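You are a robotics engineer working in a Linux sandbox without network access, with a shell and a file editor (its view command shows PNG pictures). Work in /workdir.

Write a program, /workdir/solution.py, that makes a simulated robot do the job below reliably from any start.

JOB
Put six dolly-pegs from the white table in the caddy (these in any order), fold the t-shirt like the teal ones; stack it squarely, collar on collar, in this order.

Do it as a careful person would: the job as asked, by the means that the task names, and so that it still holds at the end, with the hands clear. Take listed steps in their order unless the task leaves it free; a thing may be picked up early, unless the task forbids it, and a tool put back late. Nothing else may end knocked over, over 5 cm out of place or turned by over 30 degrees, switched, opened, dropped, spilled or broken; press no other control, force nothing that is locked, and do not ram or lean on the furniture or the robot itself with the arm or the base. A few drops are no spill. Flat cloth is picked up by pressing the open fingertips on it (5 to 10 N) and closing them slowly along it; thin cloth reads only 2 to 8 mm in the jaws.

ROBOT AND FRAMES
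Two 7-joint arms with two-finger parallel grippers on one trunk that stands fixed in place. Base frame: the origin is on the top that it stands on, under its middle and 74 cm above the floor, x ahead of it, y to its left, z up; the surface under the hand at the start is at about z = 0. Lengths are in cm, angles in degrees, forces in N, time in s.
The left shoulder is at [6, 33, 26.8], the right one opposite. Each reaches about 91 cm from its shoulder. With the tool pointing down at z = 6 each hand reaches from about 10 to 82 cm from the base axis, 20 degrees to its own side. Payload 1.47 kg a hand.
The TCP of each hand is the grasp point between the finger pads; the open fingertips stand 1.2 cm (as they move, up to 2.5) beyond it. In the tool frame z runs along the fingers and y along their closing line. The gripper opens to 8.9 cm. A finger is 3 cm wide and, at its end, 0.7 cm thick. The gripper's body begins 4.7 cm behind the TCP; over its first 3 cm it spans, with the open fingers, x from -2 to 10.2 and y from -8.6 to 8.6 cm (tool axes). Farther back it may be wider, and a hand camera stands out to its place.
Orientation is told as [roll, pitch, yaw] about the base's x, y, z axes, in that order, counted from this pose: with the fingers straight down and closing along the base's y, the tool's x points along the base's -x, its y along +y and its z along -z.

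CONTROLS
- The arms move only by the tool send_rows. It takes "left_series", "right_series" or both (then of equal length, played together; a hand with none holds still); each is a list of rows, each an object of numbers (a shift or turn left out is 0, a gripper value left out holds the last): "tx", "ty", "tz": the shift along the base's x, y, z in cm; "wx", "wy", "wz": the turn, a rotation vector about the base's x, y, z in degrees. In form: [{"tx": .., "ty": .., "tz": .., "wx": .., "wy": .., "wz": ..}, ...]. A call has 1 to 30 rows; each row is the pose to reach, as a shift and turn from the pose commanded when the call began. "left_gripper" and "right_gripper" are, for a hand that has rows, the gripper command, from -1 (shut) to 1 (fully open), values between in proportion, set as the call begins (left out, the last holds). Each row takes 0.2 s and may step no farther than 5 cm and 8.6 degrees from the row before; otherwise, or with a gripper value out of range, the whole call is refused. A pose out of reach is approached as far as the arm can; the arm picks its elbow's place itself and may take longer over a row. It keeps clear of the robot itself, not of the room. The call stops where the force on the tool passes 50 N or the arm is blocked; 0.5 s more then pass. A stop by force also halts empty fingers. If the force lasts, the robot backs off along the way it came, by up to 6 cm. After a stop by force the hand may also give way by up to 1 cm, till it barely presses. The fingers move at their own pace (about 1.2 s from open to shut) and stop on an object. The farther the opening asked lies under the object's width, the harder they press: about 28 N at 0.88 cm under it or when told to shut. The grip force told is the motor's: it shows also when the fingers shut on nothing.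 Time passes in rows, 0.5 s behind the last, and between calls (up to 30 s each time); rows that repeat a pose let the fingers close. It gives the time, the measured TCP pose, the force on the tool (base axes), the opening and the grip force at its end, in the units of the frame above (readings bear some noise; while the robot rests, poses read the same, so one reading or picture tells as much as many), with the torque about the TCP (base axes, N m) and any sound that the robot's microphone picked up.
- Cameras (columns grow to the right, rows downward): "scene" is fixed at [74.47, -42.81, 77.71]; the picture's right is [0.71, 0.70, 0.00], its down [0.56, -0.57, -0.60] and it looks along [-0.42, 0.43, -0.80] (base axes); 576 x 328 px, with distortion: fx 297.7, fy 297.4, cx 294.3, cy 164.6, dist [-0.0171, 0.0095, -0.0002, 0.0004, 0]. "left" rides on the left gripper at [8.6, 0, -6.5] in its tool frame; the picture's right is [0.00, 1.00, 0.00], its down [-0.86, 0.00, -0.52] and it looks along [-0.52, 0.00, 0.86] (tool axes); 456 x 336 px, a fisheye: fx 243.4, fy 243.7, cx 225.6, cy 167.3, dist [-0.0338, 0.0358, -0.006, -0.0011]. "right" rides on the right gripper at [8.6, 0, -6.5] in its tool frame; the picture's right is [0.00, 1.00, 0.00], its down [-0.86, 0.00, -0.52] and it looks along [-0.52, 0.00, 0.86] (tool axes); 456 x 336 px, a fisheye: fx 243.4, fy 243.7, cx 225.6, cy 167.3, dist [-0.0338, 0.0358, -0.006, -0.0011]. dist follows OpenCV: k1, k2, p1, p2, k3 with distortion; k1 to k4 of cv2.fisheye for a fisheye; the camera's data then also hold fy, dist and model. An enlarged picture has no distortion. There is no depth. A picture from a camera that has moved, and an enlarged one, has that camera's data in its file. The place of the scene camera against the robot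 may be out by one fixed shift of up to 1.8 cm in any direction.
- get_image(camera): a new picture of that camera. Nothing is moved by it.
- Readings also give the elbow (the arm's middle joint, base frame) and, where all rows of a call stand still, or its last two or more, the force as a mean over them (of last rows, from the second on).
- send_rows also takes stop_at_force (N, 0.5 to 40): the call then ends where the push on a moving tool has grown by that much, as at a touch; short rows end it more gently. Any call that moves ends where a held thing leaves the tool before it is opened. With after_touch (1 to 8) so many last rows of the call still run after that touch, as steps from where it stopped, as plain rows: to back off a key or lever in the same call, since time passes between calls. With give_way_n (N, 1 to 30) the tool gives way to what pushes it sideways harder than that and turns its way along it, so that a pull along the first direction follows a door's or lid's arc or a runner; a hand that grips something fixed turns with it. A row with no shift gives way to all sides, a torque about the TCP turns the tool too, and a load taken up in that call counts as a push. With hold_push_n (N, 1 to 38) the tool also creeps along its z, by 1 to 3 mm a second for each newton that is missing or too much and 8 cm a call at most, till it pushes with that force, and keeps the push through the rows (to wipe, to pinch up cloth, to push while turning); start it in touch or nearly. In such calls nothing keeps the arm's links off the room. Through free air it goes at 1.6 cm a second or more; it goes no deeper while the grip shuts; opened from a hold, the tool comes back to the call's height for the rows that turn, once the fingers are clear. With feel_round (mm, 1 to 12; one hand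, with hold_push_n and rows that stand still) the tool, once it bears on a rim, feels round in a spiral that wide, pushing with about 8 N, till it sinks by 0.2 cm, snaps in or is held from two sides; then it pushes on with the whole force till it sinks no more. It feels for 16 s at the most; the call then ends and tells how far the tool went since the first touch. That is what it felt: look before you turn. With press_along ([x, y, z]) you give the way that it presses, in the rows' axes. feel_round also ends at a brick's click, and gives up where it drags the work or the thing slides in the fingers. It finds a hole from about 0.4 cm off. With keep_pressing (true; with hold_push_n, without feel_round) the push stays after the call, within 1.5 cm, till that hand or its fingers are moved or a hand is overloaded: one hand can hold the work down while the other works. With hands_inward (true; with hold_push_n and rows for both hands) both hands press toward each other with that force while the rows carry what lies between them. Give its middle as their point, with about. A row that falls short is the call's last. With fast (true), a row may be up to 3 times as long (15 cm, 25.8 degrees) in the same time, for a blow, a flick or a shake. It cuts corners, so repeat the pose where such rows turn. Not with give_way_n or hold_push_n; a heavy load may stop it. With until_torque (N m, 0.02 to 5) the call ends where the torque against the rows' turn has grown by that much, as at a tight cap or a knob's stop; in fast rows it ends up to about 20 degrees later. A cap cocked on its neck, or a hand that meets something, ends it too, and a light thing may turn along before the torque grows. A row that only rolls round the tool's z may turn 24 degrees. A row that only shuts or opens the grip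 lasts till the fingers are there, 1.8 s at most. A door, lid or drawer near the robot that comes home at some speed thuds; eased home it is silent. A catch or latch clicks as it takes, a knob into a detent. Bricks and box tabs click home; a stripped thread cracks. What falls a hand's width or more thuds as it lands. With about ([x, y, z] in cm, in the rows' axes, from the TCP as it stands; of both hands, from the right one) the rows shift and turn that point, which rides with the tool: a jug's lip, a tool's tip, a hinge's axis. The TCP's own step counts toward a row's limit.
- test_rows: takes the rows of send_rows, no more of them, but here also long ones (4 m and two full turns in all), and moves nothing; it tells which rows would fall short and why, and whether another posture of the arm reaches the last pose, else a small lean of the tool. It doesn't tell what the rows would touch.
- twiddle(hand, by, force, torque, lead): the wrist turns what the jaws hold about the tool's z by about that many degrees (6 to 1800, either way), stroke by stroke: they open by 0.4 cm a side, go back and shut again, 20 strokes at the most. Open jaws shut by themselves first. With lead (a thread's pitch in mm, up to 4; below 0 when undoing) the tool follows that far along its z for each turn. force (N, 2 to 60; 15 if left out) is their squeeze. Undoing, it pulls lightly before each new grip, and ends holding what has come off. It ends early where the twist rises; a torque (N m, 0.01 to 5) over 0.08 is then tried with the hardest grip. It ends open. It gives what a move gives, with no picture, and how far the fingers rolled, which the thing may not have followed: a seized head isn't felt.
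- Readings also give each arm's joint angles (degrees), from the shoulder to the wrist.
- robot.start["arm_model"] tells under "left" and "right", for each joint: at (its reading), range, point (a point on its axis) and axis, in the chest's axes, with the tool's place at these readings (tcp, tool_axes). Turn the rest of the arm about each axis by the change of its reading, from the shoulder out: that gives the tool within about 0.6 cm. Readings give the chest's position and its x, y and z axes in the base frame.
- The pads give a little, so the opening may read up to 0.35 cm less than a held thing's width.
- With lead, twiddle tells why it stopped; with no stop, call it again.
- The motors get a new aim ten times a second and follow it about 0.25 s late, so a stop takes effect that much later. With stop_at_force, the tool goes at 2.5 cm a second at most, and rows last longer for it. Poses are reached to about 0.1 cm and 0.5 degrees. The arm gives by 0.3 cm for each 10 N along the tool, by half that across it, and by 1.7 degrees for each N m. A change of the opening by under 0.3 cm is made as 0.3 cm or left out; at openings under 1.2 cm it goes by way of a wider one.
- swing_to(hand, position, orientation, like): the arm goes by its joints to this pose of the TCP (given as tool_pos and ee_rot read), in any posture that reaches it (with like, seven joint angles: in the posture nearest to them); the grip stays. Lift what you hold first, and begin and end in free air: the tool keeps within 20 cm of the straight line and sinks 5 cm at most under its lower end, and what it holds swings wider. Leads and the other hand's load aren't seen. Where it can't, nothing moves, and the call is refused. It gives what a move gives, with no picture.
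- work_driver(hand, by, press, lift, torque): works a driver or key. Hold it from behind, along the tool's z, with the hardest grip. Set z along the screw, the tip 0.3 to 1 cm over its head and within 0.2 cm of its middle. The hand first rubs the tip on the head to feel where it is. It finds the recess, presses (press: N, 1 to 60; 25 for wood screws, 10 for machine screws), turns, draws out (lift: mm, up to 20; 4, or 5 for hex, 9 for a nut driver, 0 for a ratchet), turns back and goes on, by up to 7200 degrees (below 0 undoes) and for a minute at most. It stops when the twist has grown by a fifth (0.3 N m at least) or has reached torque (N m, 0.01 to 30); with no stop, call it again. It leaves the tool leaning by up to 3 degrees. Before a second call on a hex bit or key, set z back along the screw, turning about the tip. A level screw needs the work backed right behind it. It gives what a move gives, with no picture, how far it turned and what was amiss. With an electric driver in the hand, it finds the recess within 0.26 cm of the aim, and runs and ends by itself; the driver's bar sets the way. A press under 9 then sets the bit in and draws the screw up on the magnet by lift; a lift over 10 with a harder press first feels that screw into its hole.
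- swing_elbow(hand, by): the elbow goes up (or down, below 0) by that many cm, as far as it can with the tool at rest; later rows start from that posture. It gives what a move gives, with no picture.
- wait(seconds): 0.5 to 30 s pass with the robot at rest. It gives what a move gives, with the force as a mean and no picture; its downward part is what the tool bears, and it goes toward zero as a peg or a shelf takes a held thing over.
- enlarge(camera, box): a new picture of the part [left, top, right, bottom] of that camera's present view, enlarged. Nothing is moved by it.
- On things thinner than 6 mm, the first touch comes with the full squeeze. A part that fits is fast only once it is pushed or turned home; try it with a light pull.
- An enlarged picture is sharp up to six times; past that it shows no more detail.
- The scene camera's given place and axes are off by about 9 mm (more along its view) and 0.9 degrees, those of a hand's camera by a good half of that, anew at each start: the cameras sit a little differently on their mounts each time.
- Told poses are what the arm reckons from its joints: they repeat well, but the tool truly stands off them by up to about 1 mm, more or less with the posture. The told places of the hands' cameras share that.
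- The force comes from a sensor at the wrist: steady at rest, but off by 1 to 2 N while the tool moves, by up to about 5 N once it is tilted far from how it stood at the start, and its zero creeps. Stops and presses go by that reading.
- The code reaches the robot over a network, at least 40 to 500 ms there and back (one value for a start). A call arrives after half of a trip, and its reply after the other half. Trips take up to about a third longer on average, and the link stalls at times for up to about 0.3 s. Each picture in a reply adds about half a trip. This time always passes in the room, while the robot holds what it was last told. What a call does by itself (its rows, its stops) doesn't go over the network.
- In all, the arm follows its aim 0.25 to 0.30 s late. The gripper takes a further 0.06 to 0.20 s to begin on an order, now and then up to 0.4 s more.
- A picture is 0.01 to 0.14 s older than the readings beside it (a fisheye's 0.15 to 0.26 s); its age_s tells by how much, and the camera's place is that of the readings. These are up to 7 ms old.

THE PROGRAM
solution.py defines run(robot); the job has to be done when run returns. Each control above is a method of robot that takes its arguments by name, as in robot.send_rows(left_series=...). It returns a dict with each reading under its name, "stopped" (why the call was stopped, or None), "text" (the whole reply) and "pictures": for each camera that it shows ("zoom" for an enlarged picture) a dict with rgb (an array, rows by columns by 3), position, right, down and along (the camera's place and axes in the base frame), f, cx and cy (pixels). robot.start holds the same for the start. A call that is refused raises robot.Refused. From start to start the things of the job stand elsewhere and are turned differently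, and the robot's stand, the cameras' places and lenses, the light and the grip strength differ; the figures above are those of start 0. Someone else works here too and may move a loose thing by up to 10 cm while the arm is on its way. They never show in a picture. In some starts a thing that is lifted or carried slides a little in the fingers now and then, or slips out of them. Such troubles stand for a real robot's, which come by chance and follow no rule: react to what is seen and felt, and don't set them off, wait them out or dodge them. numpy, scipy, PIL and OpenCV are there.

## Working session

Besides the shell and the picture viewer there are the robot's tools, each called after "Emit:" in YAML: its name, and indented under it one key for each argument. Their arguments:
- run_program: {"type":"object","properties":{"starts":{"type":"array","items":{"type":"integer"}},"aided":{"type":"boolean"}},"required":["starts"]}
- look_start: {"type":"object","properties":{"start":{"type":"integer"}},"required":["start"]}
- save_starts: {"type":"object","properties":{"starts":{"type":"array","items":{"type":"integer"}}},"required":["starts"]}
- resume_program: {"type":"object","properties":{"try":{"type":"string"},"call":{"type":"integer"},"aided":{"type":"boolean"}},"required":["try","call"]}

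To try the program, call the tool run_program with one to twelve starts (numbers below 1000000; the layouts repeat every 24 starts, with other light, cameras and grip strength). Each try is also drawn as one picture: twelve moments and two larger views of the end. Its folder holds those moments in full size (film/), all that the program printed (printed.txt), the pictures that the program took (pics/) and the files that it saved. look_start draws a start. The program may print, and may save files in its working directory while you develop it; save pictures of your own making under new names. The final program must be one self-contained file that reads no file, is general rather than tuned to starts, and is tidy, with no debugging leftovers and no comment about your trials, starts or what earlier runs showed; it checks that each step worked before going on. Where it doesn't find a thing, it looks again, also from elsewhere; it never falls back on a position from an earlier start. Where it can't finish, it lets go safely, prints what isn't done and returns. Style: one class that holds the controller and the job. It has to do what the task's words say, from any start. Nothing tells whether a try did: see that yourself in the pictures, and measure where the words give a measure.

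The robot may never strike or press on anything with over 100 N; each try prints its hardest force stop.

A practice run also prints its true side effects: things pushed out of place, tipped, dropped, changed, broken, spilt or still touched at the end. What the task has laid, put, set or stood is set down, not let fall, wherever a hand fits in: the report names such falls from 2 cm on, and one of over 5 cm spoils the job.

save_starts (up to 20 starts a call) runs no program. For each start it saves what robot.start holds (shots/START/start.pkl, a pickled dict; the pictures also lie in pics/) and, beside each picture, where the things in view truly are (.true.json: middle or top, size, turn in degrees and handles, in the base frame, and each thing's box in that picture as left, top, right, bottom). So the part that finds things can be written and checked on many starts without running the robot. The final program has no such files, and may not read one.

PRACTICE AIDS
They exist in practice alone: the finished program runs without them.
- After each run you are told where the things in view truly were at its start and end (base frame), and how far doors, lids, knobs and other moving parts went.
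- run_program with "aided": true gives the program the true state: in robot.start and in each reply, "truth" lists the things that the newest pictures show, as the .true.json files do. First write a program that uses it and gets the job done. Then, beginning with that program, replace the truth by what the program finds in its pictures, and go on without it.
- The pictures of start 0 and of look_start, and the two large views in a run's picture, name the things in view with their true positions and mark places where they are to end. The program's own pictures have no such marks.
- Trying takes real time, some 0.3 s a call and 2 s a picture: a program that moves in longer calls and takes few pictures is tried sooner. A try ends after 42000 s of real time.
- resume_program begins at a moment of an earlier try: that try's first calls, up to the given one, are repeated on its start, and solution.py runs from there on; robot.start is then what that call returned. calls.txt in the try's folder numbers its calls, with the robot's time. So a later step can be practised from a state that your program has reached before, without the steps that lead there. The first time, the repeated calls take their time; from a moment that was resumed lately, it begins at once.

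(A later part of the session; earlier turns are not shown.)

Emit:
run_program:
  starts: [0,3,4,5,7,8,9,12,14,17,19,21]

```text
start 0: the program ran to its end; ended at 314 s after 181 calls; force stops 0; side effects: pressed on veranda screen with the arm or base; picture: runs/011_start0/film.png
truly, at the start (base frame, cm): dolly-peg middle [61.3, -26.0, 0.8], turned -85.0 degrees; caddy top [47.9, -12.6, 0.4], turned -35.0 degrees; dolly-peg middle [26.6, -22.9, 0.8], turned -155.0 degrees; dolly-peg middle [18.4, -21.4, 0.8], turned 49.0 degrees; dolly-peg middle [44.2, -29.1, 0.8], turned -132.0 degrees; dolly-peg middle [61.1, -18.4, 0.8], turned -173.0 degrees; dolly-peg middle [8.2, 7.7, 0.8], turned 14.0 degrees; small orange t-shirt middle [40.4, 24.0, 0.2], its own corners (two of the hem, then the upper outer ends) [[63.5, 7.3, 0.2], [63.6, 40.6, 0.2], [28.9, 49.2, 0.3], [28.9, -1.2, 0.3]], the middle of its top edge [20.1, 24.0, 0.2], 100% lying open; caddy middle [47.9, -12.6, 2.5], turned -35.0 degrees
truly, at the end (base frame, cm): dolly-peg middle [47.7, -12.2, 1.2], turned -36.0 degrees; caddy top [47.9, -12.6, 0.4], turned -35.0 degrees; dolly-peg middle [45.6, -10.8, 1.2], turned -35.0 degrees; dolly-peg middle [50.5, -14.3, 1.2], turned 145.0 degrees; dolly-peg middle [47.8, -12.8, 2.8], turned 54.0 degrees; dolly-peg middle [46.3, -14.7, 2.8], turned -125.0 degrees; dolly-peg middle [49.5, -10.6, 2.8], turned -126.0 degrees; small orange t-shirt middle [40.4, 24.0, 0.2], its own corners (two of the hem, then the upper outer ends) [[63.5, 7.3, 0.2], [63.6, 40.6, 0.2], [28.9, 49.2, 0.3], [28.9, -1.2, 0.3]], the middle of its top edge [20.1, 24.0, 0.2], 100% lying open; folded teal t-shirt middle [44.0, 62.9, 3.1], turned 85.0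 degrees; folded teal t-shirt middle [43.0, 63.0, 1.0], turned 82.0 degrees

start 3: the program ran to its end; ended at 350 s after 169 calls; force stops 0; side effects: none; picture: runs/011_start3/film.png
truly, at the start (base frame, cm): dolly-peg middle [8.3, -23.1, 0.8], turned -137.0 degrees; caddy top [24.9, -8.3, 0.4], turned 170.0 degrees; dolly-peg middle [53.5, -20.6, 0.8], turned -109.0 degrees; dolly-peg middle [45.9, -2.8, 0.8], turned 120.0 degrees; dolly-peg middle [43.3, -24.4, 0.8], turned -82.0 degrees; dolly-peg middle [33.2, -32.9, 0.8], turned 170.0 degrees; dolly-peg middle [55.8, -30.5, 0.8], turned -104.0 degrees; small orange t-shirt middle [45.4, 24.0, 0.2], its own corners (two of the hem, then the upper outer ends) [[68.5, 7.3, 0.2], [68.6, 40.6, 0.2], [33.9, 49.2, 0.3], [33.9, -1.2, 0.3]], the middle of its top edge [25.1, 24.0, 0.2], 100% lying open; caddy middle [24.9, -8.3, 2.5], turned 170.0 degrees
truly, at the end (base frame, cm): dolly-peg middle [24.5, -8.0, 1.2], turned -11.0 degrees; caddy top [24.9, -8.3, 0.4], turned 170.0 degrees; dolly-peg middle [22.0, -7.8, 1.2], turned -12.0 degrees; dolly-peg middle [27.9, -8.7, 1.2], turned -11.0 degrees; dolly-peg middle [25.0, -8.3, 2.8], turned -99.0 degrees; dolly-peg middle [24.3, -11.0, 2.8], turned -100.0 degrees; dolly-peg middle [25.3, -5.5, 2.8], turned -100.0 degrees; small orange t-shirt middle [45.4, 24.0, 0.2], its own corners (two of the hem, then the upper outer ends) [[68.5, 7.3, 0.2], [68.6, 40.6, 0.2], [33.9, 49.2, 0.3], [33.9, -1.2, 0.3]], the middle of its top edge [25.1, 24.0, 0.2], 100% lying open; folded teal t-shirt middle [47.3, 64.4, 3.1], turned 123.0 degrees; folded teal t-shirt middle [46.8, 63.9, 1.0], turned 120.0 degrees

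start 4: the program crashed; ended at 210 s after 112 calls; force stops 0; side effects: none; picture: runs/011_start4/film.png
truly, at the start (base frame, cm): dolly-peg middle [52.6, -33.0, 0.8], turned 123.0 degrees; caddy top [12.6, -12.8, 0.4], turned 169.0 degrees; dolly-peg middle [38.9, -29.3, 0.8], turned -18.0 degrees; dolly-peg middle [25.6, -20.9, 0.8], turned -9.0 degrees; dolly-peg middle [61.1, -11.1, 0.8], turned 41.0 degrees; dolly-peg middle [61.6, -35.4, 0.8], turned 165.0 degrees; dolly-peg middle [68.7, -22.1, 0.8], turned 17.0 degrees; small orange t-shirt middle [47.2, 19.4, 0.2], its own corners (two of the hem, then the upper outer ends) [[70.6, 3.1, 0.2], [70.0, 36.4, 0.2], [35.3, 44.4, 0.3], [36.2, -6.0, 0.3]], the middle of its top edge [26.9, 19.0, 0.2], 100% lying open; caddy middle [12.6, -12.8, 2.5], turned 169.0 degrees
truly, at the end (base frame, cm): dolly-peg middle [12.7, -12.7, 1.2], turned -11.0 degrees; caddy top [12.6, -12.8, 0.4], turned 169.0 degrees; dolly-peg middle [9.5, -12.3, 1.2], turned 169.0 degrees; dolly-peg middle [15.5, -13.2, 1.2], turned -11.0 degrees; dolly-peg middle [12.4, -12.8, 2.8], turned 109.0 degrees; dolly-peg middle [38.9, -29.3, 0.8], turned -18.0 degrees; small orange t-shirt middle [47.2, 19.4, 0.2], its own corners (two of the hem, then the upper outer ends) [[70.6, 3.1, 0.2], [70.0, 36.4, 0.2], [35.3, 44.4, 0.3], [36.2, -6.0, 0.3]], the middle of its top edge [26.9, 19.0, 0.2], 100% lying open; dolly-peg middle [25.6, -20.9, 0.8], turned -9.0 degrees; folded teal t-shirt middle [52.7, 60.1, 3.1], turned 75.0 degrees; folded teal t-shirt middle [51.8, 60.1, 1.0], turned 72.0 degrees; caddy middle [12.6, -12.8, 2.5], turned 169.0 degrees
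Traceback (most recent call last):
numpy._core._exceptions._UFuncOutputCastingError: Cannot cast ufunc 'multiply' output from dtype('float64') to dtype('bool') with casting rule 'same_kind'

During handling of the above exception, another exception occurred:

Traceback (most recent call last):
  File "solution.py", line 702, in run
    try: _run(robot)
         ~~~~^^^^^^^
  File "solution.py", line 656, in run
    Laundry(robot).work()
    ~~~~~~~~~~~~~~~~~~~^^
  File "solution.py", line 652, in work
    self.put_pegs_away()
    ~~~~~~~~~~~~~~~~~~^^
  File "solution.py", line 631, in put_pegs_away
    held = self.take_peg(self.pegs.pop(0))
  File "solution.py", line 677, in g
    r = f(self, *a, **k)
  File "solution.py", line 571, in take_peg
    peg = self.measure("peg", peg.centre, 30, hand)
  File "solution.py", line 678, in g
    log(name, _brief(a) if args else '', '->', _brief(r), _state(self) if state else '')
                                               ~~~~~~^^^
  File "solution.py", line 669, in _brief
    if isinstance(v, SimpleNamespace): return {k: (np.round(x, 2).tolist() if k != 'whole' else bool(x)) for k, x in vars(v).items() if k not in ('pixels', 'outline')}
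                                                   ~~~~~~~~^^^^^^
numpy._core._exceptions._UFuncOutputCastingError: Cannot cast ufunc 'multiply' output from dtype('float64') to dtype('bool') with casting rule 'same_kind'

start 5: the program ran to its end; ended at 330 s after 168 calls; force stops 0; side effects: none; picture: runs/011_start5/film.png
truly, at the start (base frame, cm): dolly-peg middle [10.7, 1.3, 0.8], turned 99.0 degrees; caddy top [43.7, -31.2, 0.4], turned 162.0 degrees; dolly-peg middle [47.8, -8.4, 0.8], turned -87.0 degrees; dolly-peg middle [39.3, -15.9, 0.8], turned 91.0 degrees; dolly-peg middle [50.6, -13.9, 0.8], turned 123.0 degrees; dolly-peg middle [57.4, -23.5, 0.8], turned 168.0 degrees; dolly-peg middle [19.2, -23.8, 0.8], turned 147.0 degrees; small orange t-shirt middle [40.4, 24.0, 0.2], its own corners (two of the hem, then the upper outer ends) [[63.5, 7.3, 0.2], [63.6, 40.6, 0.2], [28.9, 49.2, 0.3], [28.9, -1.2, 0.3]], the middle of its top edge [20.1, 24.0, 0.2], 100% lying open; caddy middle [43.7, -31.2, 2.5], turned 162.0 degrees
truly, at the end (base frame, cm): dolly-peg middle [44.0, -31.6, 1.2], turned 162.0 degrees; caddy top [43.7, -31.2, 0.4], turned 162.0 degrees; dolly-peg middle [40.8, -30.6, 1.2], turned -18.0 degrees; dolly-peg middle [46.6, -32.3, 1.2], turned -18.0 degrees; dolly-peg middle [43.8, -31.4, 2.8], turned -106.0 degrees; dolly-peg middle [43.0, -33.8, 2.8], turned 72.0 degrees; dolly-peg middle [44.7, -28.7, 2.8], turned -108.0 degrees; small orange t-shirt middle [40.4, 24.0, 0.2], its own corners (two of the hem, then the upper outer ends) [[63.5, 7.3, 0.2], [63.6, 40.6, 0.2], [28.9, 49.2, 0.3], [28.9, -1.2, 0.3]], the middle of its top edge [20.1, 24.0, 0.2], 100% lying open; folded teal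 t-shirt middle [49.2, 63.3, 3.1], turned 123.0 degrees; folded teal t-shirt middle [48.7, 62.7, 1.0], turned 120.0 degrees; caddy middle [43.7, -31.2, 2.5], turned 162.0 degrees

start 7: the program crashed; ended at 143 s after 111 calls; force stops 0; side effects: none; picture: runs/011_start7/film.png
truly, at the start (base frame, cm): dolly-peg middle [52.8, -26.7, 0.8], turned 98.0 degrees; caddy top [14.7, -16.0, 0.4], turned 62.0 degrees; dolly-peg middle [63.3, -31.2, 0.8], turned 105.0 degrees; dolly-peg middle [29.1, -9.2, 0.8], turned -52.0 degrees; dolly-peg middle [46.3, -17.8, 0.8], turned 76.0 degrees; dolly-peg middle [67.2, -6.2, 0.8], turned -166.0 degrees; dolly-peg middle [59.7, -11.7, 0.8], turned -161.0 degrees; small orange t-shirt middle [45.5, 22.8, 0.2], its own corners (two of the hem, then the upper outer ends) [[68.3, 5.6, 0.2], [69.0, 38.9, 0.2], [34.6, 48.3, 0.3], [33.4, -2.2, 0.3]], the middle of its top edge [25.2, 23.3, 0.2], 100% lying open; caddy middle [14.7, -16.0, 2.5], turned 62.0 degrees
truly, at the end (base frame, cm): dolly-peg middle [14.8, -16.2, 1.2], turned 151.0 degrees; caddy top [14.7, -16.0, 0.4], turned 62.0 degrees; dolly-peg middle [12.2, -14.9, 1.2], turned -28.0 degrees; dolly-peg middle [29.1, -9.2, 0.8], turned -52.0 degrees; dolly-peg middle [63.3, -31.2, 0.8], turned 105.0 degrees; dolly-peg middle [67.2, -6.2, 0.8], turned -166.0 degrees; dolly-peg middle [59.7, -11.7, 0.8], turned -161.0 degrees; small orange t-shirt middle [45.5, 22.8, 0.2], its own corners (two of the hem, then the upper outer ends) [[68.3, 5.6, 0.2], [69.0, 38.9, 0.2], [34.6, 48.3, 0.3], [33.4, -2.2, 0.3]], the middle of its top edge [25.2, 23.3, 0.2], 100% lying open; folded teal t-shirt middle [33.4, 66.9, 3.1], turned 108.0 degrees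; folded teal t-shirt middle [32.5, 65.8, 1.0], turned 105.0 degrees
Traceback (most recent call last):
numpy._core._exceptions._UFuncOutputCastingError: Cannot cast ufunc 'multiply' output from dtype('float64') to dtype('bool') with casting rule 'same_kind'

During handling of the above exception, another exception occurred:

Traceback (most recent call last):
  File "solution.py", line 702, in run
    try: _run(robot)
         ~~~~^^^^^^^
  File "solution.py", line 656, in run
    Laundry(robot).work()
    ~~~~~~~~~~~~~~~~~~~^^
  File "solution.py", line 652, in work
    self.put_pegs_away()
    ~~~~~~~~~~~~~~~~~~^^
  File "solution.py", line 631, in put_pegs_away
    held = self.take_peg(self.pegs.pop(0))
  File "solution.py", line 677, in g
    r = f(self, *a, **k)
  File "solution.py", line 571, in take_peg
    peg = self.measure("peg", peg.centre, 30, hand)
  File "solution.py", line 678, in g
    log(name, _brief(a) if args else '', '->', _brief(r), _state(self) if state else '')
                                               ~~~~~~^^^
  File "solution.py", line 669, in _brief
    if isinstance(v, SimpleNamespace): return {k: (np.round(x, 2).tolist() if k != 'whole' else bool(x)) for k, x in vars(v).items() if k not in ('pixels', 'outline')}
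                                                   ~~~~~~~~^^^^^^
numpy._core._exceptions._UFuncOutputCastingError: Cannot cast ufunc 'multiply' output from dtype('float64') to dtype('bool') with casting rule 'same_kind'

start 8: the program crashed; ended at 137 s after 85 calls; force stops 0; side effects: dolly is still touched; picture: runs/011_start8/film.png
truly, at the start (base frame, cm): dolly-peg middle [20.5, -27.6, 0.8], turned -44.0 degrees; caddy top [1.9, -16.1, 0.4], turned -110.0 degrees; dolly-peg middle [51.7, -4.3, 0.8], turned -145.0 degrees; dolly-peg middle [61.6, -24.9, 0.8], turned -94.0 degrees; dolly-peg middle [41.3, -19.5, 0.8], turned 151.0 degrees; dolly-peg middle [26.9, -19.2, 0.8], turned -93.0 degrees; dolly-peg middle [50.1, -31.5, 0.8], turned 56.0 degrees; small orange t-shirt middle [42.2, 23.9, 0.2], its own corners (two of the hem, then the upper outer ends) [[66.0, 8.2, 0.2], [64.6, 41.5, 0.2], [29.6, 48.6, 0.3], [31.8, -1.8, 0.3]], the middle of its top edge [21.9, 23.0, 0.2], 100% lying open
truly, at the end (base frame, cm): dolly-peg middle [2.1, -17.9, 23.8], turned 14.0 degrees; caddy top [1.9, -16.1, 0.4], turned -110.0 degrees; dolly-peg middle [51.7, -4.3, 0.8], turned -145.0 degrees; dolly-peg middle [20.5, -27.6, 0.8], turned -44.0 degrees; dolly-peg middle [41.3, -19.5, 0.8], turned 151.0 degrees; dolly-peg middle [26.9, -19.2, 0.8], turned -93.0 degrees; dolly-peg middle [50.1, -31.5, 0.8], turned 56.0 degrees; small orange t-shirt middle [42.2, 23.9, 0.2], its own corners (two of the hem, then the upper outer ends) [[66.0, 8.2, 0.2], [64.6, 41.5, 0.2], [29.6, 48.6, 0.3], [31.8, -1.8, 0.3]], the middle of its top edge [21.9, 23.0, 0.2], 100% lying open; caddy middle [1.9, -16.1, 2.5], turned -110.0 degrees;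 folded teal t-shirt middle [36.7, 64.0, 3.1], turned 108.0 degrees; folded teal t-shirt middle [35.8, 62.9, 1.0], turned 106.0 degrees
Traceback (most recent call last):
  File "solution.py", line 702, in run
    try: _run(robot)
         ~~~~^^^^^^^
  File "solution.py", line 656, in run
    Laundry(robot).work()
    ~~~~~~~~~~~~~~~~~~~^^
  File "solution.py", line 652, in work
    self.put_pegs_away()
    ~~~~~~~~~~~~~~~~~~^^
  File "solution.py", line 636, in put_pegs_away
    arrived = self.set_peg_down(*held)
  File "solution.py", line 677, in g
    r = f(self, *a, **k)
  File "solution.py", line 619, in set_peg_down
    raise RuntimeError("a peg could not be set down")
RuntimeError: a peg could not be set down

start 9: the program ran to its end; ended at 354 s after 189 calls; force stops 0; side effects: pressed on veranda screen with the arm or base; picture: runs/011_start9/film.png
truly, at the start (base frame, cm): dolly-peg middle [45.1, -24.7, 0.8], turned 153.0 degrees; caddy top [20.0, -21.4, 0.4], turned -16.0 degrees; dolly-peg middle [33.7, -35.4, 0.8], turned -171.0 degrees; dolly-peg middle [70.9, 8.0, 0.8], turned 11.0 degrees; dolly-peg middle [64.2, -26.4, 0.8], turned 5.0 degrees; dolly-peg middle [66.7, -8.2, 0.8], turned -107.0 degrees; dolly-peg middle [44.3, -39.2, 0.8], turned -127.0 degrees; small orange t-shirt middle [39.1, 19.3, 0.2], its own corners (two of the hem, then the upper outer ends) [[61.4, 1.6, 0.2], [63.0, 34.8, 0.2], [28.9, 45.1, 0.3], [26.4, -5.3, 0.3]], the middle of its top edge [18.8, 20.3, 0.2], 100% lying open; caddy middle [20.0, -21.4, 2.5], turned -16.0 degrees
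truly, at the end (base frame, cm): dolly-peg middle [20.3, -21.3, 1.2], turned 162.0 degrees; caddy top [20.0, -21.4, 0.4], turned -16.0 degrees; dolly-peg middle [17.0, -20.5, 1.2], turned 165.0 degrees; dolly-peg middle [23.0, -22.4, 1.2], turned 164.0 degrees; dolly-peg middle [19.7, -21.4, 2.8], turned 74.0 degrees; dolly-peg middle [19.2, -23.9, 2.8], turned -107.0 degrees; dolly-peg middle [20.6, -19.0, 2.8], turned -106.0 degrees; small orange t-shirt middle [39.1, 19.3, 0.2], its own corners (two of the hem, then the upper outer ends) [[61.4, 1.6, 0.2], [63.0, 34.8, 0.2], [28.9, 45.1, 0.3], [26.4, -5.3, 0.3]], the middle of its top edge [18.8, 20.3, 0.2], 100% lying open; folded teal t-shirt middle [53.2, 62.9, 3.1], turned 119.0 degrees; folded teal t-shirt middle [52.6, 62.5, 1.0], turned 117.0 degrees; caddy middle [20.0, -21.4, 2.5], turned -16.0 degrees

start 12: the program ran to its end; ended at 313 s after 174 calls; force stops 0; side effects: none; picture: runs/011_start12/film.png
truly, at the start (base frame, cm): dolly-peg middle [42.7, -28.9, 0.8], turned -60.0 degrees; caddy top [27.9, -27.7, 0.4], turned -163.0 degrees; dolly-peg middle [65.0, -37.6, 0.8], turned 141.0 degrees; dolly-peg middle [60.0, -23.9, 0.8], turned -4.0 degrees; dolly-peg middle [14.9, -6.2, 0.8], turned 157.0 degrees; dolly-peg middle [51.7, -21.7, 0.8], turned 78.0 degrees; dolly-peg middle [65.5, -9.3, 0.8], turned 85.0 degrees; small orange t-shirt middle [45.4, 19.0, 0.2], its own corners (two of the hem, then the upper outer ends) [[68.5, 2.3, 0.2], [68.5, 35.6, 0.2], [33.9, 44.2, 0.3], [33.9, -6.2, 0.3]], the middle of its top edge [25.1, 19.0, 0.2], 100% lying open; caddy middle [27.9, -27.7, 2.5], turned -163.0 degrees
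truly, at the end (base frame, cm): dolly-peg middle [27.7, -27.3, 1.2], turned 107.0 degrees; caddy top [27.9, -27.3, 0.4], turned -163.0 degrees; dolly-peg middle [27.2, -24.9, 1.2], turned -73.0 degrees; dolly-peg middle [28.6, -30.0, 1.2], turned -73.0 degrees; dolly-peg middle [27.6, -27.5, 2.8], turned 167.0 degrees; dolly-peg middle [25.3, -26.5, 2.8], turned -14.0 degrees; dolly-peg middle [30.3, -28.2, 2.8], turned 167.0 degrees; small orange t-shirt middle [45.4, 19.0, 0.2], its own corners (two of the hem, then the upper outer ends) [[68.5, 2.3, 0.2], [68.5, 35.6, 0.2], [33.9, 44.2, 0.3], [33.9, -6.2, 0.3]], the middle of its top edge [25.1, 19.0, 0.2], 100% lying open; folded teal t-shirt middle [57.0, 55.7, 3.1], turned 92.0 degrees; folded teal t-shirt middle [56.0, 55.2, 1.0], turned 90.0 degrees; caddy middle [27.9, -27.3, 2.5], turned -163.0 degrees

start 14: the program ran to its end; ended at 434 s after 189 calls; force stops 0; side effects: none; picture: runs/011_start14/film.png
truly, at the start (base frame, cm): dolly-peg middle [30.7, -17.8, 0.8], turned 121.0 degrees; caddy top [14.5, -15.3, 0.4], turned -172.0 degrees; dolly-peg middle [18.7, -29.9, 0.8], turned 99.0 degrees; dolly-peg middle [56.1, -34.5, 0.8], turned 176.0 degrees; dolly-peg middle [52.1, -20.4, 0.8], turned 152.0 degrees; dolly-peg middle [38.7, -37.1, 0.8], turned -164.0 degrees; dolly-peg middle [52.4, -37.4, 0.8], turned 4.0 degrees; small orange t-shirt middle [34.5, 16.0, 0.2], its own corners (two of the hem, then the upper outer ends) [[58.6, 0.7, 0.2], [56.7, 33.9, 0.2], [21.6, 40.5, 0.3], [24.5, -9.9, 0.3]], the middle of its top edge [14.2, 14.8, 0.2], 100% lying open
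truly, at the end (base frame, cm): dolly-peg middle [14.7, -14.8, 1.2], turned -171.0 degrees; caddy top [14.5, -15.3, 0.4], turned -172.0 degrees; dolly-peg middle [11.3, -15.2, 1.2], turned -171.0 degrees; dolly-peg middle [17.4, -14.3, 1.2], turned 9.0 degrees; dolly-peg middle [14.6, -15.3, 2.8], turned -83.0 degrees; dolly-peg middle [14.8, -17.7, 2.8], turned 98.0 degrees; dolly-peg middle [14.0, -12.6, 2.8], turned 98.0 degrees; small orange t-shirt middle [34.5, 16.0, 0.2], its own corners (two of the hem, then the upper outer ends) [[58.6, 0.7, 0.2], [56.7, 33.9, 0.2], [21.6, 40.5, 0.3], [24.5, -9.9, 0.3]], the middle of its top edge [14.2, 14.8, 0.2], 100% lying open; folded teal t-shirt middle [31.1, 63.1, 3.1], turned 90.0 degrees; folded teal t-shirt middle [30.1, 62.8, 1.0], turned 87.0 degrees; caddy middle [14.5, -15.3, 2.5], turned -172.0 degrees

start 17: the program ran to its end; ended at 286 s after 165 calls; force stops 0; side effects: none; picture: runs/011_start17/film.png
truly, at the start (base frame, cm): dolly-peg middle [48.1, -42.3, 0.8], turned 134.0 degrees; caddy top [8.9, -57.4, 0.4], turned 55.0 degrees; dolly-peg middle [33.9, -60.4, 0.8], turned -143.0 degrees; dolly-peg middle [37.1, -48.6, 0.8], turned -134.0 degrees; dolly-peg middle [21.7, -58.9, 0.8], turned 180.0 degrees; dolly-peg middle [45.2, -60.6, 0.8], turned 41.0 degrees; dolly-peg middle [25.1, -46.5, 0.8], turned 157.0 degrees; small orange t-shirt middle [29.0, -6.2, 0.2], its own corners (two of the hem, then the upper outer ends) [[52.0, -23.1, 0.2], [52.3, 10.2, 0.2], [17.8, 19.2, 0.3], [17.2, -31.3, 0.3]], the middle of its top edge [8.7, -6.0, 0.2], 100% lying open; caddy middle [8.9, -57.4, 2.5], turned 55.0 degrees
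truly, at the end (base frame, cm): dolly-peg middle [9.1, -57.5, 1.2], turned -126.0 degrees; caddy top [8.9, -57.4, 0.4], turned 55.0 degrees; dolly-peg middle [7.2, -60.2, 1.2], turned -125.0 degrees; dolly-peg middle [10.6, -55.0, 1.2], turned -125.0 degrees; dolly-peg middle [9.0, -57.6, 2.8], turned 145.0 degrees; dolly-peg middle [11.3, -59.1, 2.8], turned -35.0 degrees; dolly-peg middle [6.6, -56.1, 2.8], turned -35.0 degrees; small orange t-shirt middle [29.0, -6.2, 0.2], its own corners (two of the hem, then the upper outer ends) [[52.0, -23.1, 0.2], [52.3, 10.2, 0.2], [17.8, 19.2, 0.3], [17.2, -31.3, 0.3]], the middle of its top edge [8.7, -6.0, 0.2], 100% lying open; folded teal t-shirt middle [37.9, 34.4, 3.1], turned 63.0 degrees; folded teal t-shirt middle [37.1, 34.0, 1.0], turned 60.0 degrees

start 19: the program crashed; ended at 201 s after 119 calls; force stops 0; side effects: dolly is still touched; picture: runs/011_start19/film.png
truly, at the start (base frame, cm): dolly-peg middle [46.5, -21.4, 0.8], turned -13.0 degrees; caddy top [3.1, -14.3, 0.4], turned 175.0 degrees; dolly-peg middle [59.1, -26.2, 0.8], turned -172.0 degrees; dolly-peg middle [47.8, -31.0, 0.8], turned 26.0 degrees; dolly-peg middle [19.3, -36.3, 0.8], turned -76.0 degrees; dolly-peg middle [34.2, -23.7, 0.8], turned 57.0 degrees; dolly-peg middle [19.0, -11.3, 0.8], turned 57.0 degrees; small orange t-shirt middle [38.7, 20.5, 0.2], its own corners (two of the hem, then the upper outer ends) [[58.7, 0.2, 0.2], [64.3, 33.0, 0.2], [31.6, 47.3, 0.3], [23.2, -2.4, 0.2]], the middle of its top edge [18.7, 23.9, 0.2], 100% lying open
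truly, at the end (base frame, cm): dolly-peg middle [3.4, -14.3, 1.2], turned -5.0 degrees; caddy top [3.1, -14.3, 0.4], turned 175.0 degrees; dolly-peg middle [0.0, -14.0, 1.2], turned -5.0 degrees; dolly-peg middle [3.4, -16.4, 23.9], turned 9.0 degrees; dolly-peg middle [19.3, -36.3, 0.8], turned -76.0 degrees; dolly-peg middle [34.2, -23.7, 0.8], turned 57.0 degrees; dolly-peg middle [19.0, -11.3, 0.8], turned 57.0 degrees; small orange t-shirt middle [38.7, 20.5, 0.2], its own corners (two of the hem, then the upper outer ends) [[58.7, 0.2, 0.2], [64.3, 33.0, 0.2], [31.6, 47.3, 0.3], [23.2, -2.4, 0.2]], the middle of its top edge [18.7, 23.9, 0.2], 100% lying open; caddy middle [3.1, -14.3, 2.5], turned 175.0 degrees; folded teal t-shirt middle [26.9, 64.8, 3.1], turned 116.0 degrees; folded teal t-shirt middle [26.2, 64.2, 1.0], turned 113.0 degrees
Traceback (most recent call last):
  File "solution.py", line 702, in run
    try: _run(robot)
         ~~~~^^^^^^^
  File "solution.py", line 656, in run
    Laundry(robot).work()
    ~~~~~~~~~~~~~~~~~~~^^
  File "solution.py", line 652, in work
    self.put_pegs_away()
    ~~~~~~~~~~~~~~~~~~^^
  File "solution.py", line 636, in put_pegs_away
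    arrived = self.set_peg_down(*held)
  File "solution.py", line 677, in g
    r = f(self, *a, **k)
  File "solution.py", line 619, in set_peg_down
    raise RuntimeError("a peg could not be set down")
RuntimeError: a peg could not be set down

start 21: the program ran to its end; ended at 337 s after 166 calls; force stops 0; side effects: none; picture: runs/011_start21/film.png
truly, at the start (base frame, cm): dolly-peg middle [41.3, -52.0, 0.8], turned 40.0 degrees; caddy top [33.3, -38.5, 0.4], turned 101.0 degrees; dolly-peg middle [-0.1, -51.0, 0.8], turned -63.0 degrees; dolly-peg middle [19.8, -61.7, 0.8], turned 40.0 degrees; dolly-peg middle [5.4, -64.2, 0.8], turned -4.0 degrees; dolly-peg middle [50.3, -55.3, 0.8], turned -89.0 degrees; dolly-peg middle [22.6, -54.1, 0.8], turned -73.0 degrees; small orange t-shirt middle [30.4, -6.0, 0.2], its own corners (two of the hem, then the upper outer ends) [[53.5, -22.7, 0.2], [53.5, 10.6, 0.2], [18.9, 19.2, 0.3], [18.9, -31.2, 0.3]], the middle of its top edge [10.1, -6.0, 0.2], 100% lying open
truly, at the end (base frame, cm): dolly-peg middle [31.1, -39.5, 1.2], turned 99.0 degrees; caddy top [33.2, -38.5, 0.4], turned 101.0 degrees; dolly-peg middle [32.7, -35.6, 1.2], turned 102.0 degrees; dolly-peg middle [33.8, -41.7, 1.2], turned -78.0 degrees; dolly-peg middle [36.1, -38.7, 2.8], turned 6.0 degrees; dolly-peg middle [30.5, -39.1, 2.8], turned 12.0 degrees; dolly-peg middle [35.7, -38.2, 4.4], turned 12.0 degrees; small orange t-shirt middle [30.4, -6.0, 0.2], its own corners (two of the hem, then the upper outer ends) [[53.5, -22.7, 0.2], [53.5, 10.6, 0.2], [18.9, 19.2, 0.3], [18.9, -31.2, 0.3]], the middle of its top edge [10.1, -6.0, 0.2], 100% lying open; folded teal t-shirt middle [31.5, 37.5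, 3.1], turned 77.0 degrees; folded teal t-shirt middle [30.5, 37.6, 1.0], turned 75.0 degrees
```

```bash
cd /workdir && cut -c1-260 runs/011_start0/log.txt | grep -v '^  send' | head -150
```

```text
  swing right [ 35.1 -57.4  28.  140.    0.    0. ] ok [-39. -19.  -1. 124.  -0.  76.   0.] 
  swing left [ 43.1   1.9  34.9 140.   17.    0. ] ok [ 38. -14.   2. 113.   1.  64.  -1.] 
  pic left 1
  swing left [ 54.4  33.   34.9 180.   17.    0. ] ok [  0. -14.  -0. 113.  -0.  64.   0.] 
  pic left 2
  swing left [ 20.1  12.9  36.  125.    7.1   0. ] ok [ 53. -50.   1. 132.   1.  91.  -1.] 
  pic left 3
search ['print', 'left'] -> {'area': 30.9, 'whole': True, 'centre': [37.2, 23.47]} 
  swing left [37.9 29.   9.9 83.  17.   0. ] ok [  -2.  -17.   -1.  153.   22.   49. -116.] 
  pic left 4
  swing left [-2.7 32.9 30.  93.  28.1  0. ] FAILED [  18 t=15] l [37.9 29.   9.9 82.9 16.9 -0.1] F[0.6, -0.2, -0.1] w8.88 g0.0 | r [ 35.1 -57.4  28.  140.2  -0.1  -0.1] F[-0.1, 0.1, 0.0] w8.88 g0.1 [  -2.  -17.   -1.  153.   22.   49. -116.] 
  swing left [43.  23.2 32.2 93.   5.9  0. ] ok [ 11. -20.  -0. 118.   6.  80. -77.] 
  pic left 5
  swing left [ 42.5  39.4  32.1 163.    6.2   0. ] ok [-11. -26.  -1. 124.   3.  77. -29.] 
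  pic left 6
  swing left [ 31.3  16.5  11.1 163.    6.2   0. ] ok [ 33. -31.   1. 163.  -2.  42.  19.] 
  pic left 7
  swing left [ 30.9  20.4   9.9 243.   17.    0. ] ok [ 37. -26.   2. 161. -20.  51. 116.] 
  pic left 8
  swing left [ 40.5  13.9  30.9 233.   17.    0. ] ok [ 36. -17.   3. 118. -16.  80.  96.] 
  pic left 9
fit_mount  -> [-0.1, 0.5, -0.6, 0.2, -0.1, -0.2] 
  swing left [ 36.5  24.5  46.3 164.4   4.9   0. ] ok [ 15. -27.   0. 100.   0. 102.  -0.] 
  pic left 10
  swing left [ 35.5  25.5  51.8 165.8   5.3   0. ] ok [ 15. -23.  -0.  86.  -0. 112.   0.] 
  pic left 11
  swing left [ 36.   29.1  56.1 125.7  17.    0. ] ok [ -6. -23.  -1.  81.  16. 113. -54.] 
  pic left 12
measure ['shirt', [40.2, 23.5], 56] -> {'area': 1540.95, 'whole': True, 'centre': [40.97, 24.14], 'place': [41.17, 24.14, 0.0], 'size': [44.24, 51.02], 'skew': 0.07} 
  swing left [ 35.1  57.4  28.  220.    0.    0. ] ok [-38. -19.  -1. 124.  -0.  76.   0.] 
  swing right [ 31.9  25.3   9.9 161.1  17.    0. ] ok [ 71.  39.   1.  81. -20.  62. 101.] 
  pic right 13
  swing right [ 29.1   7.7  30.9 171.1  17.    0. ] ok [ 66.  -6.   3. 109. -17.  74.  82.] 
  pic right 14
  swing right [ 41.8  14.5   9.9 241.1  17.    0. ] ok [ 52.  20.   0. 116.   5.  28. -12.] 
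  pic right 15
  swing right [ 38.9  16.7   9.9 321.1  17.    0. ] ok [  48.   30.    3.   94.   19.   57. -101.] 
  pic right 16
  swing right [ 42.9  18.3  30.5 311.1  20.7   0. ] ok [ 43.  31.   4.  61.  19.  86. -85.] 
  pic right 17
fit_mount  -> [0.1, 0.3, -0.1, -0.4, 0.1, 0.2] 
  swing right [ 43.1  -1.9  34.9 220.   17.    0. ] ok [ 44. -14.  -4. 113.  -1.  63.   1.] 
  pic right 18
  swing right [ 54.4 -33.   34.9 180.   17.    0. ] ok [  1. -14.  -0. 113.  -0.  63.   0.] 
  pic right 19
  swing right [ 20.1 -12.9  36.  235.    7.1   0. ] ok [ 53. -50.   1. 132.   1.  91.  -1.] 
  pic right 20
  swing right [ 40.3 -36.   38.  175.   -6.5   0. ] ok [ -4. -18.  -0. 105.  -0.  99.   0.] 
  pic right 21
  swing right [ 38.5 -60.3  34.9 140.   17.    0. ] ok [-40. -25.   0. 123.   0.  66.  -0.] 
  pic right 22
  swing right [ 14.6 -51.5  34.9 115.   17.    0. ] ok [-66. -70.   0. 144.   1.  89.  -1.] 
  pic right 23
  swing right [  0.7 -13.3  34.9 285.   17.    0. ] FAILED [  88 t=74] l [  35.1   57.4   28.  -140.     0.     0. ] F[0.0, 0.2, -0.1] w8.88 g0.0 | r [ 26.3 -35.3  34.9 173.3  16.8   0.9] F[0.3, 0.1, 0.0] w8.88 g0.2 STOP stopped (right hand): the arm was block
  swing right [  1.5 -16.2  34.4 285.   22.    0. ] FAILED [  90 t=76] l [  35.1   57.4   28.  -140.     0.     0. ] F[0.2, 0.2, 0.1] w8.88 g0.0 | r [ 26.3 -33.8  34.9 177.2  16.9   1.1] F[0.3, 0.1, -0.1] w8.88 g0.1 STOP stopped (right hand): the arm was block
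  swing right [  1.1 -14.7  35.8 285.    9.    0. ] FAILED [  92 t=78] l [  35.1   57.4   28.  -140.1    0.     0. ] F[0.2, 0.4, -0.1] w8.88 g0.0 | r [  26.2  -32.4   34.9 -178.8   16.7    1. ] F[0.3, 0.1, 0.1] w8.88 g0.1 STOP stopped (right hand): the arm was
  swing right [ 35.1 -57.4  28.  140.    0.    0. ] ok [-39. -19.  -1. 123.  -0.  76.   0.] 
  swing left [ 43.1   1.9  34.9 140.   17.    0. ] ok [ 41. -14.  -1. 113.  -0.  64.   0.] 
  pic left 24
search ['caddy', 'right'] -> {'area': 188.29, 'whole': True, 'centre': [47.83, -12.54], 'contents': 0.0, 'place': [47.75, -12.67, -35.16], 'size': [14.72, 12.98]} 
  swing left [ 35.1  57.4  28.  220.    0.    0. ] ok [-38. -19.  -2. 123.  -0.  76.   0.] 
  swing right [ 42.8 -15.   22.9 206.1  17.    0. ] ok [ 25. -26.   1. 144.   0.  46.   0.] 
  pic right 25
measure ['caddy', [47.8, -12.5], 34, 'right'] -> {'area': 185.76, 'whole': True, 'centre': [47.84, -12.68], 'contents': 0.32, 'place': [47.82, -12.7, -35.12], 'size': [14.74, 12.91]} 
plan_peg  -> ['right', [61.4, -25.7, 0.2, 184.8, 0.0, 0.0], [47.8, -12.7, 0.6, 54.9, 0.0, 0.0], True] 
  swing right [ 61.4 -25.7  11.8 184.8   0.    0. ] ok [  8.  22.  -0. 103.   0.  55.   3.] 
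  pic right 26
take_peg  -> None 
plan_peg  -> ['right', [61.2, -18.4, 0.2, -81.8, 0.0, 0.0], [47.8, -12.7, 0.6, 54.9, 0.0, 0.0], True] 
  swing right [ 61.2 -18.4  11.8 -81.8   0.    0. ] ok [ 14.  24.   1.  99.  -1.  56. -83.] 
  pic right 27
take_peg  -> ['right', [47.8, -12.7, 0.6, 54.9, 0.0, 0.0], True] 
  swing right [ 47.8 -12.7  12.2  54.9   0.    0. ] ok [ 28.   5.  -2. 125.   0.  50. 151.] 
  pic right 28
caddy_in_place ['right'] -> True 
set_peg_down ['right', [47.8, -12.7, 0.6, 54.9, 0.0, 0.0], True] -> True 
  swing right [ 42.8 -15.1  22.9 205.9  17.    0. ] ok [ 26. -26.  -0. 144.  -0.  46.   0.] 
  pic right 29
measure ['caddy', [47.8, -12.7], 34, 'right'] -> {'area': 185.23, 'whole': True, 'centre': [47.82, -12.66], 'contents': 12.91, 'place': [47.79, -12.7, -35.03], 'size': [14.7, 12.92]} 
plan_peg  -> ['right', [18.4, -21.2, 0.9, 139.7, 0.0, 20.0], [45.3, -11.0, 0.6, 55.0, 0.0, 0.0], True] 
  swing right [ 19.7 -19.6  12.1 139.7   0.   20. ] ok [ 45. -31.   1. 158.  -1.  73.  87.] 
  pic right 30
take_peg  -> ['right', [45.3, -11.0, 0.6, 55.0, 0.0, 0.0], True] 
  swing right [ 45.3 -11.   12.2  55.    0.    0. ] ok [ 30.   2.  -1. 128.   0.  49. 154.] 
  pic right 31
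caddy_in_place ['right'] -> True 
set_peg_down ['right', [45.3, -11.0, 0.6, 55.0, 0.0, 0.0], True] -> True 
  swing right [ 42.8 -15.1  22.9 205.9  17.    0. ] ok [ 26. -26.   0. 144.  -0.  46.   0.] 
  pic right 32
measure ['caddy', [47.8, -12.7], 34, 'right'] -> {'area': 185.06, 'whole': True, 'centre': [47.84, -12.64], 'contents': 26.4, 'place': [47.83, -12.67, -35.12], 'size': [14.7, 12.9]} 
plan_peg  -> ['left', [26.6, -22.9, 0.2, 115.8, 0.0, 0.0], [50.3, -14.4, 0.6, 54.9, 0.0, 0.0], True] 
  swing right [ 35.1 -57.4  28.  140.    0.    0. ] ok [-39. -19.  -1. 124.  -0.  76.   0.] 
  swing left [ 26.6 -22.9  11.8 115.8   0.    0. ] ok [68. 28.  2. 93. -1. 59.  6.] 
  pic left 33
take_peg  -> ['left', [50.3, -14.4, 0.6, 54.9, 0.0, 0.0], True] 
  swing left [ 50.3 -14.4  12.2  54.9   0.    0. ] ok [ 46.  40.   1.  74.  -1.  66. -77.] 
  pic left 34
caddy_in_place ['left'] -> True 
set_peg_down ['left', [50.3, -14.4, 0.6, 54.9, 0.0, 0.0], True] -> True 
  swing left [ 44.1  -8.5  22.9 132.5  17.    0. ] ok [ 48.   4.  -0. 114.   0.  45.   0.] 
  pic left 35
measure ['caddy', [47.8, -12.6], 34, 'left'] -> {'area': 186.11, 'whole': True, 'centre': [47.85, -12.64], 'contents': 41.34, 'place': [47.83, -12.67, -35.15], 'size': [14.75, 12.96]} 
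plan_peg  -> ['right', [44.4, -29.1, 0.2, -40.7, 0.0, 0.0], [47.8, -12.7, 2.2, 144.9, 0.0, 0.0], True] 
  swing left [ 35.1  57.4  28.  220.    0.    0. ] ok [-38. -20.  -2. 124.  -0.  75.   0.] 
  swing right [ 44.4 -29.1  11.8 -40.7   0.    0. ] ok [   6.   -9.   -0.  142.   -0.   47. -134.] 
  pic right 36
take_peg  -> ['right', [47.8, -12.7, 2.2, 144.9, 0.0, 0.0], True] 
  swing right [ 47.8 -12.7  13.8 144.9   0.    0. ] ok [ 25.   4.   1. 124.  -0.  53.  61.] 
  pic right 37
caddy_in_place ['right'] -> True 
set_peg_down ['right', [47.8, -12.7, 2.2, 144.9, 0.0, 0.0], True] -> True 
  swing right [ 42.8 -15.1  22.9 206.   17.    0. ] ok [ 26. -26.   0. 144.   0.  46.  -0.] 
  pic right 38
measure ['caddy', [47.8, -12.6], 34, 'right'] -> {'area': 184.84, 'whole': True, 'centre': [47.86, -12.64], 'contents': 45.96, 'place': [47.83, -12.66, -34.97], 'size': [14.68, 12.9]} 
plan_peg  -> ['right', [8.2, 7.7, 0.6, -76.3, 0.0, -10.0], [46.3, -14.9, 2.2, 145.0, 0.0, 0.0], True] 
  swing right [  9.2   8.   12.  -76.3   0.  -10. ] ok [ 74.  -1.   7. 133.  12.  53. -30.] 
  pic right 39
take_peg  -> ['right', [46.3, -14.9, 2.2, 145.0, 0.0, 0.0], True] 
  swing right [ 46.3 -14.9  13.8 145.    0.    0. ] ok [ 42.  -1. -18. 129.   0.  52.  59.] 
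  pic right 40
caddy_in_place ['right'] -> True 
set_peg_down ['right', [46.3, -14.9, 2.2, 145.0, 0.0, 0.0], True] -> True 
  swing right [ 42.8 -15.1  22.9 205.9  17.    0. ] ok [ 26. -26.   0. 143.   0.  46.  -0.] 
  pic right 41
measure ['caddy', [47.9, -12.6], 34, 'right'] -> {'area': 184.23, 'whole': True, 'centre': [47.86, -12.71], 'contents': 51.24, 'place': [47.83, -12.74, -35.07], 'size': [14.68, 12.88]} 
  swing right [ 43.1  -1.9  34.9 220.   17.    0. ] ok [ 41. -14.  -1. 113.  -0.  64.   1.] 
  pic right 42
plan_peg  -> ['right', [54.1, -28.9, 0.2, 182.5, 0.0, 0.0], [49.4, -10.5, 2.2, 144.9, 0.0, 0.0], True] 
  swing right [ 54.1 -28.9  11.8 182.5   0.    0. ] ok [  6.   8.  -1. 122.   0.  50.   2.] 
  pic right 43
take_peg  -> ['right', [49.4, -10.5, 2.2, 144.9, 0.0, 0.0], True] 
  swing right [ 49.4 -10.5  13.8 144.9   0.    0. ] ok [ 21.   8.   6. 119.  -1.  54.  63.] 
  pic right 44
caddy_in_place ['right'] -> True 
set_peg_down ['right', [49.4, -10.5, 2.2, 144.9, 0.0, 0.0], True] -> True 
  swing right [ 42.8 -15.2  22.9 205.9  17.    0. ] ok [ 26. -26.   0. 144.   0.  46.  -0.] 
  pic right 45
measure ['caddy', [47.9, -12.7], 34, 'right'] -> {'area': 184.92, 'whole': True, 'centre': [47.87, -12.65], 'contents': 56.9, 'place': [47.84, -12.67, -35.1], 'size': [14.69, 12.88]} 
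  swing right [ 43.1  -1.9  34.9 220.   17.    0. ] ok [ 40. -14.  -1. 113.  -0.  64.   0.] 
  pic right 46
  swing right [ 54.4 -33.   34.9 180.   17.    0. ] ok [  0. -14.  -0. 113.   0.  64.  -0.] 
  pic right 47
  swing right [ 20.1 -12.9  36.  235.    7.1   0. ] ok [ 53. -50.   1. 132.   1.  91.  -1.] 
  pic right 48
  swing right [ 40.3 -36.   38.  175.   -6.5   0. ] ok [ -4. -17.  -1. 104.   0. 100.   0.] 
  pic right 49
  swing right [ 38.5 -60.3  34.9 140.   17.    0. ] ok [-40. -25.  -0. 123.   0.  65.  -0.] 
  pic right 50
  swing right [ 14.6 -51.5  34.9 115.   17.    0. ] ok [-66. -70.   0. 144.   1.  89.  -1.] 
  pic right 51
```

```bash
cd /workdir && cut -c1-300 runs/011_start8/log.txt | tail -75; head -5 runs/011_start8/calls.txt
```

```text
  pic right 18
  swing right [ 20.1 -12.9  36.  235.    7.1   0. ] ok [ 53. -50.   1. 132.   1.  91.  -1.] 
  pic right 19
  swing right [ 40.3 -36.   38.  175.   -6.5   0. ] ok [ -4. -18.  -0. 105.  -0. 100.   0.] 
  pic right 20
  swing right [ 38.5 -60.2  34.9 140.   17.    0. ] ok [-40. -25.   0. 123.  -0.  66.   0.] 
  pic right 21
  swing right [ 14.6 -51.5  34.9 115.   17.    0. ] ok [-66. -70.   0. 144.   1.  89.  -1.] 
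  pic right 22
  swing right [  0.7 -13.3  34.9 285.   17.    0. ] FAILED [  90 t=72] l [  35.2   57.4   28.1 -140.2   -0.1    0. ] F[0.0, 0.1, 0.4] w8.89 g0.0 | r [ 26.3 -35.3  35.  173.1  17.    0.5] F[-0.8, 0.5, 0.2] w8.89 g0.0 STOP stopped (right hand): the arm was blocked (forearm on something outside); the c
  swing right [  1.5 -16.2  34.4 285.   22.    0. ] FAILED [  92 t=74] l [  35.2   57.4   28.1 -140.2   -0.1    0. ] F[0.0, 0.1, 0.4] w8.89 g0.0 | r [ 26.3 -33.9  35.  176.6  17.1   0.7] F[-0.5, 0.8, -0.1] w8.89 g0.1 STOP stopped (right hand): the arm was blocked (forearm on something outside); the 
  swing right [  1.1 -14.7  35.8 285.    9.    0. ] FAILED [  94 t=76] l [  35.2   57.4   28.1 -140.2   -0.1    0. ] F[0.2, -0.1, 0.4] w8.89 g0.1 | r [ 26.3 -32.7  35.1 179.8  17.1   1.1] F[-0.6, 0.8, -0.3] w8.89 g0.1 STOP stopped (right hand): the arm was blocked (forearm on something outside); the
  swing right [ 35.1 -57.4  28.  140.    0.    0. ] ok [-39. -19.  -1. 124.  -0.  76.   0.] 
  swing left [ 43.1   1.9  34.9 140.   17.    0. ] ok [ 38. -14.   1. 113.   0.  64.  -1.] 
  pic left 23
  swing left [ 54.4  33.   34.9 180.   17.    0. ] ok [  0. -14.  -0. 113.  -0.  64.   0.] 
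  pic left 24
  swing left [ 20.1  12.9  36.  125.    7.1   0. ] ok [ 53. -50.   1. 132.   1.  91.  -1.] 
  pic left 25
search ['caddy', 'right'] -> {'area': 208.39, 'whole': True, 'centre': [2.33, -15.08], 'contents': 0.0, 'place': [1.6, -15.97, 69.98], 'size': [14.31, 12.65]} 
  swing left [ 35.1  57.4  28.  220.    0.    0. ] ok [-39. -19.  -1. 124.  -0.  76.   0.] 
  swing right [  2.9 -17.9  23.6 281.6  10.3   0. ] ok [ 99. -86.   1. 164.   2.  92.  -2.] 
  pic right 26
measure ['caddy', [2.3, -15.1], 34, 'right'] -> {'area': 189.31, 'whole': True, 'centre': [1.76, -16.13], 'contents': 1.5, 'place': [1.77, -16.12, 69.31], 'size': [15.06, 12.98]} 
plan_peg  -> ['right', [61.7, -24.8, 0.5, 172.6, 10.0, 0.0], [1.8, -16.1, 1.3, 159.3, 10.0, 10.0], True] 
  send 1 8.9 {} [ 117 t=96] l [  35.2   57.4   28.  -139.9   -0.1   -0.1] F[0.2, 0.3, 0.3] w8.89 g0.1 | r [  2.9 -17.9  23.6 -78.4  10.2  -0.1] F[0.1, 0.3, 0.7] w8.89 g0.0
  swing right [ 60.6 -24.7  11.9 172.6  10.    0. ] ok [ 10.  14.  -0. 117.  -4.  40.  20.] 
  pic right 27
  send 6 3.4 {} [ 123 t=101] l [  35.2   57.4   28.  -139.9   -0.1   -0.1] F[0.2, -0.1, 0.1] w8.89 g0.1 | r [ 61.5 -24.7   2.9 175.9  10.    0. ] F[-0.3, 0.6, 0.5] w3.39 g0.1
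  send 7 None {'stop_at_force': 5} [ 125 t=103] l [  35.2   57.4   28.  -139.9   -0.1   -0.1] F[0.3, 0.1, 0.3] w8.89 g0.2 | r [ 61.6 -24.7   0.5 175.9   9.9   0. ] F[-0.3, 0.9, 0.3] w3.39 g0.1
  send 1 0 {} [ 127 t=105] l [  35.2   57.4   28.  -139.9   -0.1   -0.1] F[0.3, 0.1, 0.3] w8.89 g0.1 | r [ 61.6 -24.7   0.5 176.2   9.9   0. ] F[-0.3, 0.7, -0.1] w1.61 g27.7
  send 6 None {} [ 130 t=107] l [  35.2   57.4   28.  -139.9   -0.1   -0.1] F[0.1, 0.2, 0.3] w8.89 g0.0 | r [ 60.5 -24.7  11.9 176.2   9.9   0. ] F[0.1, 0.4, 0.0] w1.61 g27.5
take_peg  -> ['right', [1.8, -16.1, 1.3, 159.3, 10.0, 10.0], True] 
  swing right [  1.2 -14.8  12.6 159.3  10.   10. ] ok [103. -41.   4. 163.   0.  72. 125.] 
  pic right 28
caddy_in_place ['right'] -> False 
  swing right [  2.5 -18.9  23.6 284.2  10.3   0. ] ok [102. -88.   1. 164.   1.  94.  -2.] 
  pic right 29
measure ['caddy', [1.8, -16.1], 34, 'right'] -> {'area': 165.32, 'whole': True, 'centre': [1.46, -15.3], 'contents': 1.21, 'place': [1.77, -16.13, 69.31], 'size': [15.04, 12.96]} 
  swing right [  1.2 -14.8  12.6 159.3  10.   10. ] ok [103. -41.   4. 163.   1.  72. 126.] 
  pic right 30
caddy_in_place ['right'] -> False 
  swing right [  2.2 -18.1  23.6 284.4  10.3   0. ] ok [102. -86.   1. 164.   1.  92.  -2.] 
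  pic right 31
measure ['caddy', [1.5, -15.3], 34, 'right'] -> {'area': 160.53, 'whole': True, 'centre': [1.42, -15.16], 'contents': 1.31, 'place': [1.8, -16.1, 69.61], 'size': [15.04, 12.95]} 
  swing right [  1.2 -14.8  12.6 159.6  10.   10. ] ok [103. -41.   4. 163.   0.  72. 125.] 
  pic right 32
caddy_in_place ['right'] -> False 
  swing right [  2.1 -17.9  23.6 284.5  10.3   0. ] ok [102. -85.   1. 164.   1.  91.  -2.] 
  pic right 33
measure ['caddy', [1.4, -15.2], 34, 'right'] -> {'area': 158.28, 'whole': True, 'centre': [1.4, -15.16], 'contents': 1.42, 'place': [1.8, -16.15, 69.19], 'size': [15.0, 12.95]} 
  swing right [  1.2 -14.8  12.6 159.2  10.   10. ] ok [103. -41.   4. 163.   0.  72. 126.] 
  pic right 34
caddy_in_place ['right'] -> False 
  swing right [  2.1 -17.9  23.6 284.5  10.3   0. ] ok [102. -85.   1. 164.   2.  91.  -2.] 
  pic right 35
measure ['caddy', [1.4, -15.2], 34, 'right'] -> {'area': 158.71, 'whole': True, 'centre': [1.41, -15.13], 'contents': 1.21, 'place': [1.78, -16.11, 69.26], 'size': [15.05, 12.97]} 
Traceback (most recent call last):
  File "solution.py", line 702, in run
    try: _run(robot)
         ~~~~^^^^^^^
  File "solution.py", line 656, in run
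    Laundry(robot).work()
    ~~~~~~~~~~~~~~~~~~~^^
  File "solution.py", line 652, in work
    self.put_pegs_away()
    ~~~~~~~~~~~~~~~~~~^^
  File "solution.py", line 636, in put_pegs_away
    arrived = self.set_peg_down(*held)
  File "solution.py", line 677, in g
    r = f(self, *a, **k)
  File "solution.py", line 619, in set_peg_down
    raise RuntimeError("a peg could not be set down")
RuntimeError: a peg could not be set down

1 3.9 s swing_to
2 7.5 s swing_to
3 7.7 s get_image
4 9.8 s swing_to
5 10.0 s get_image
```

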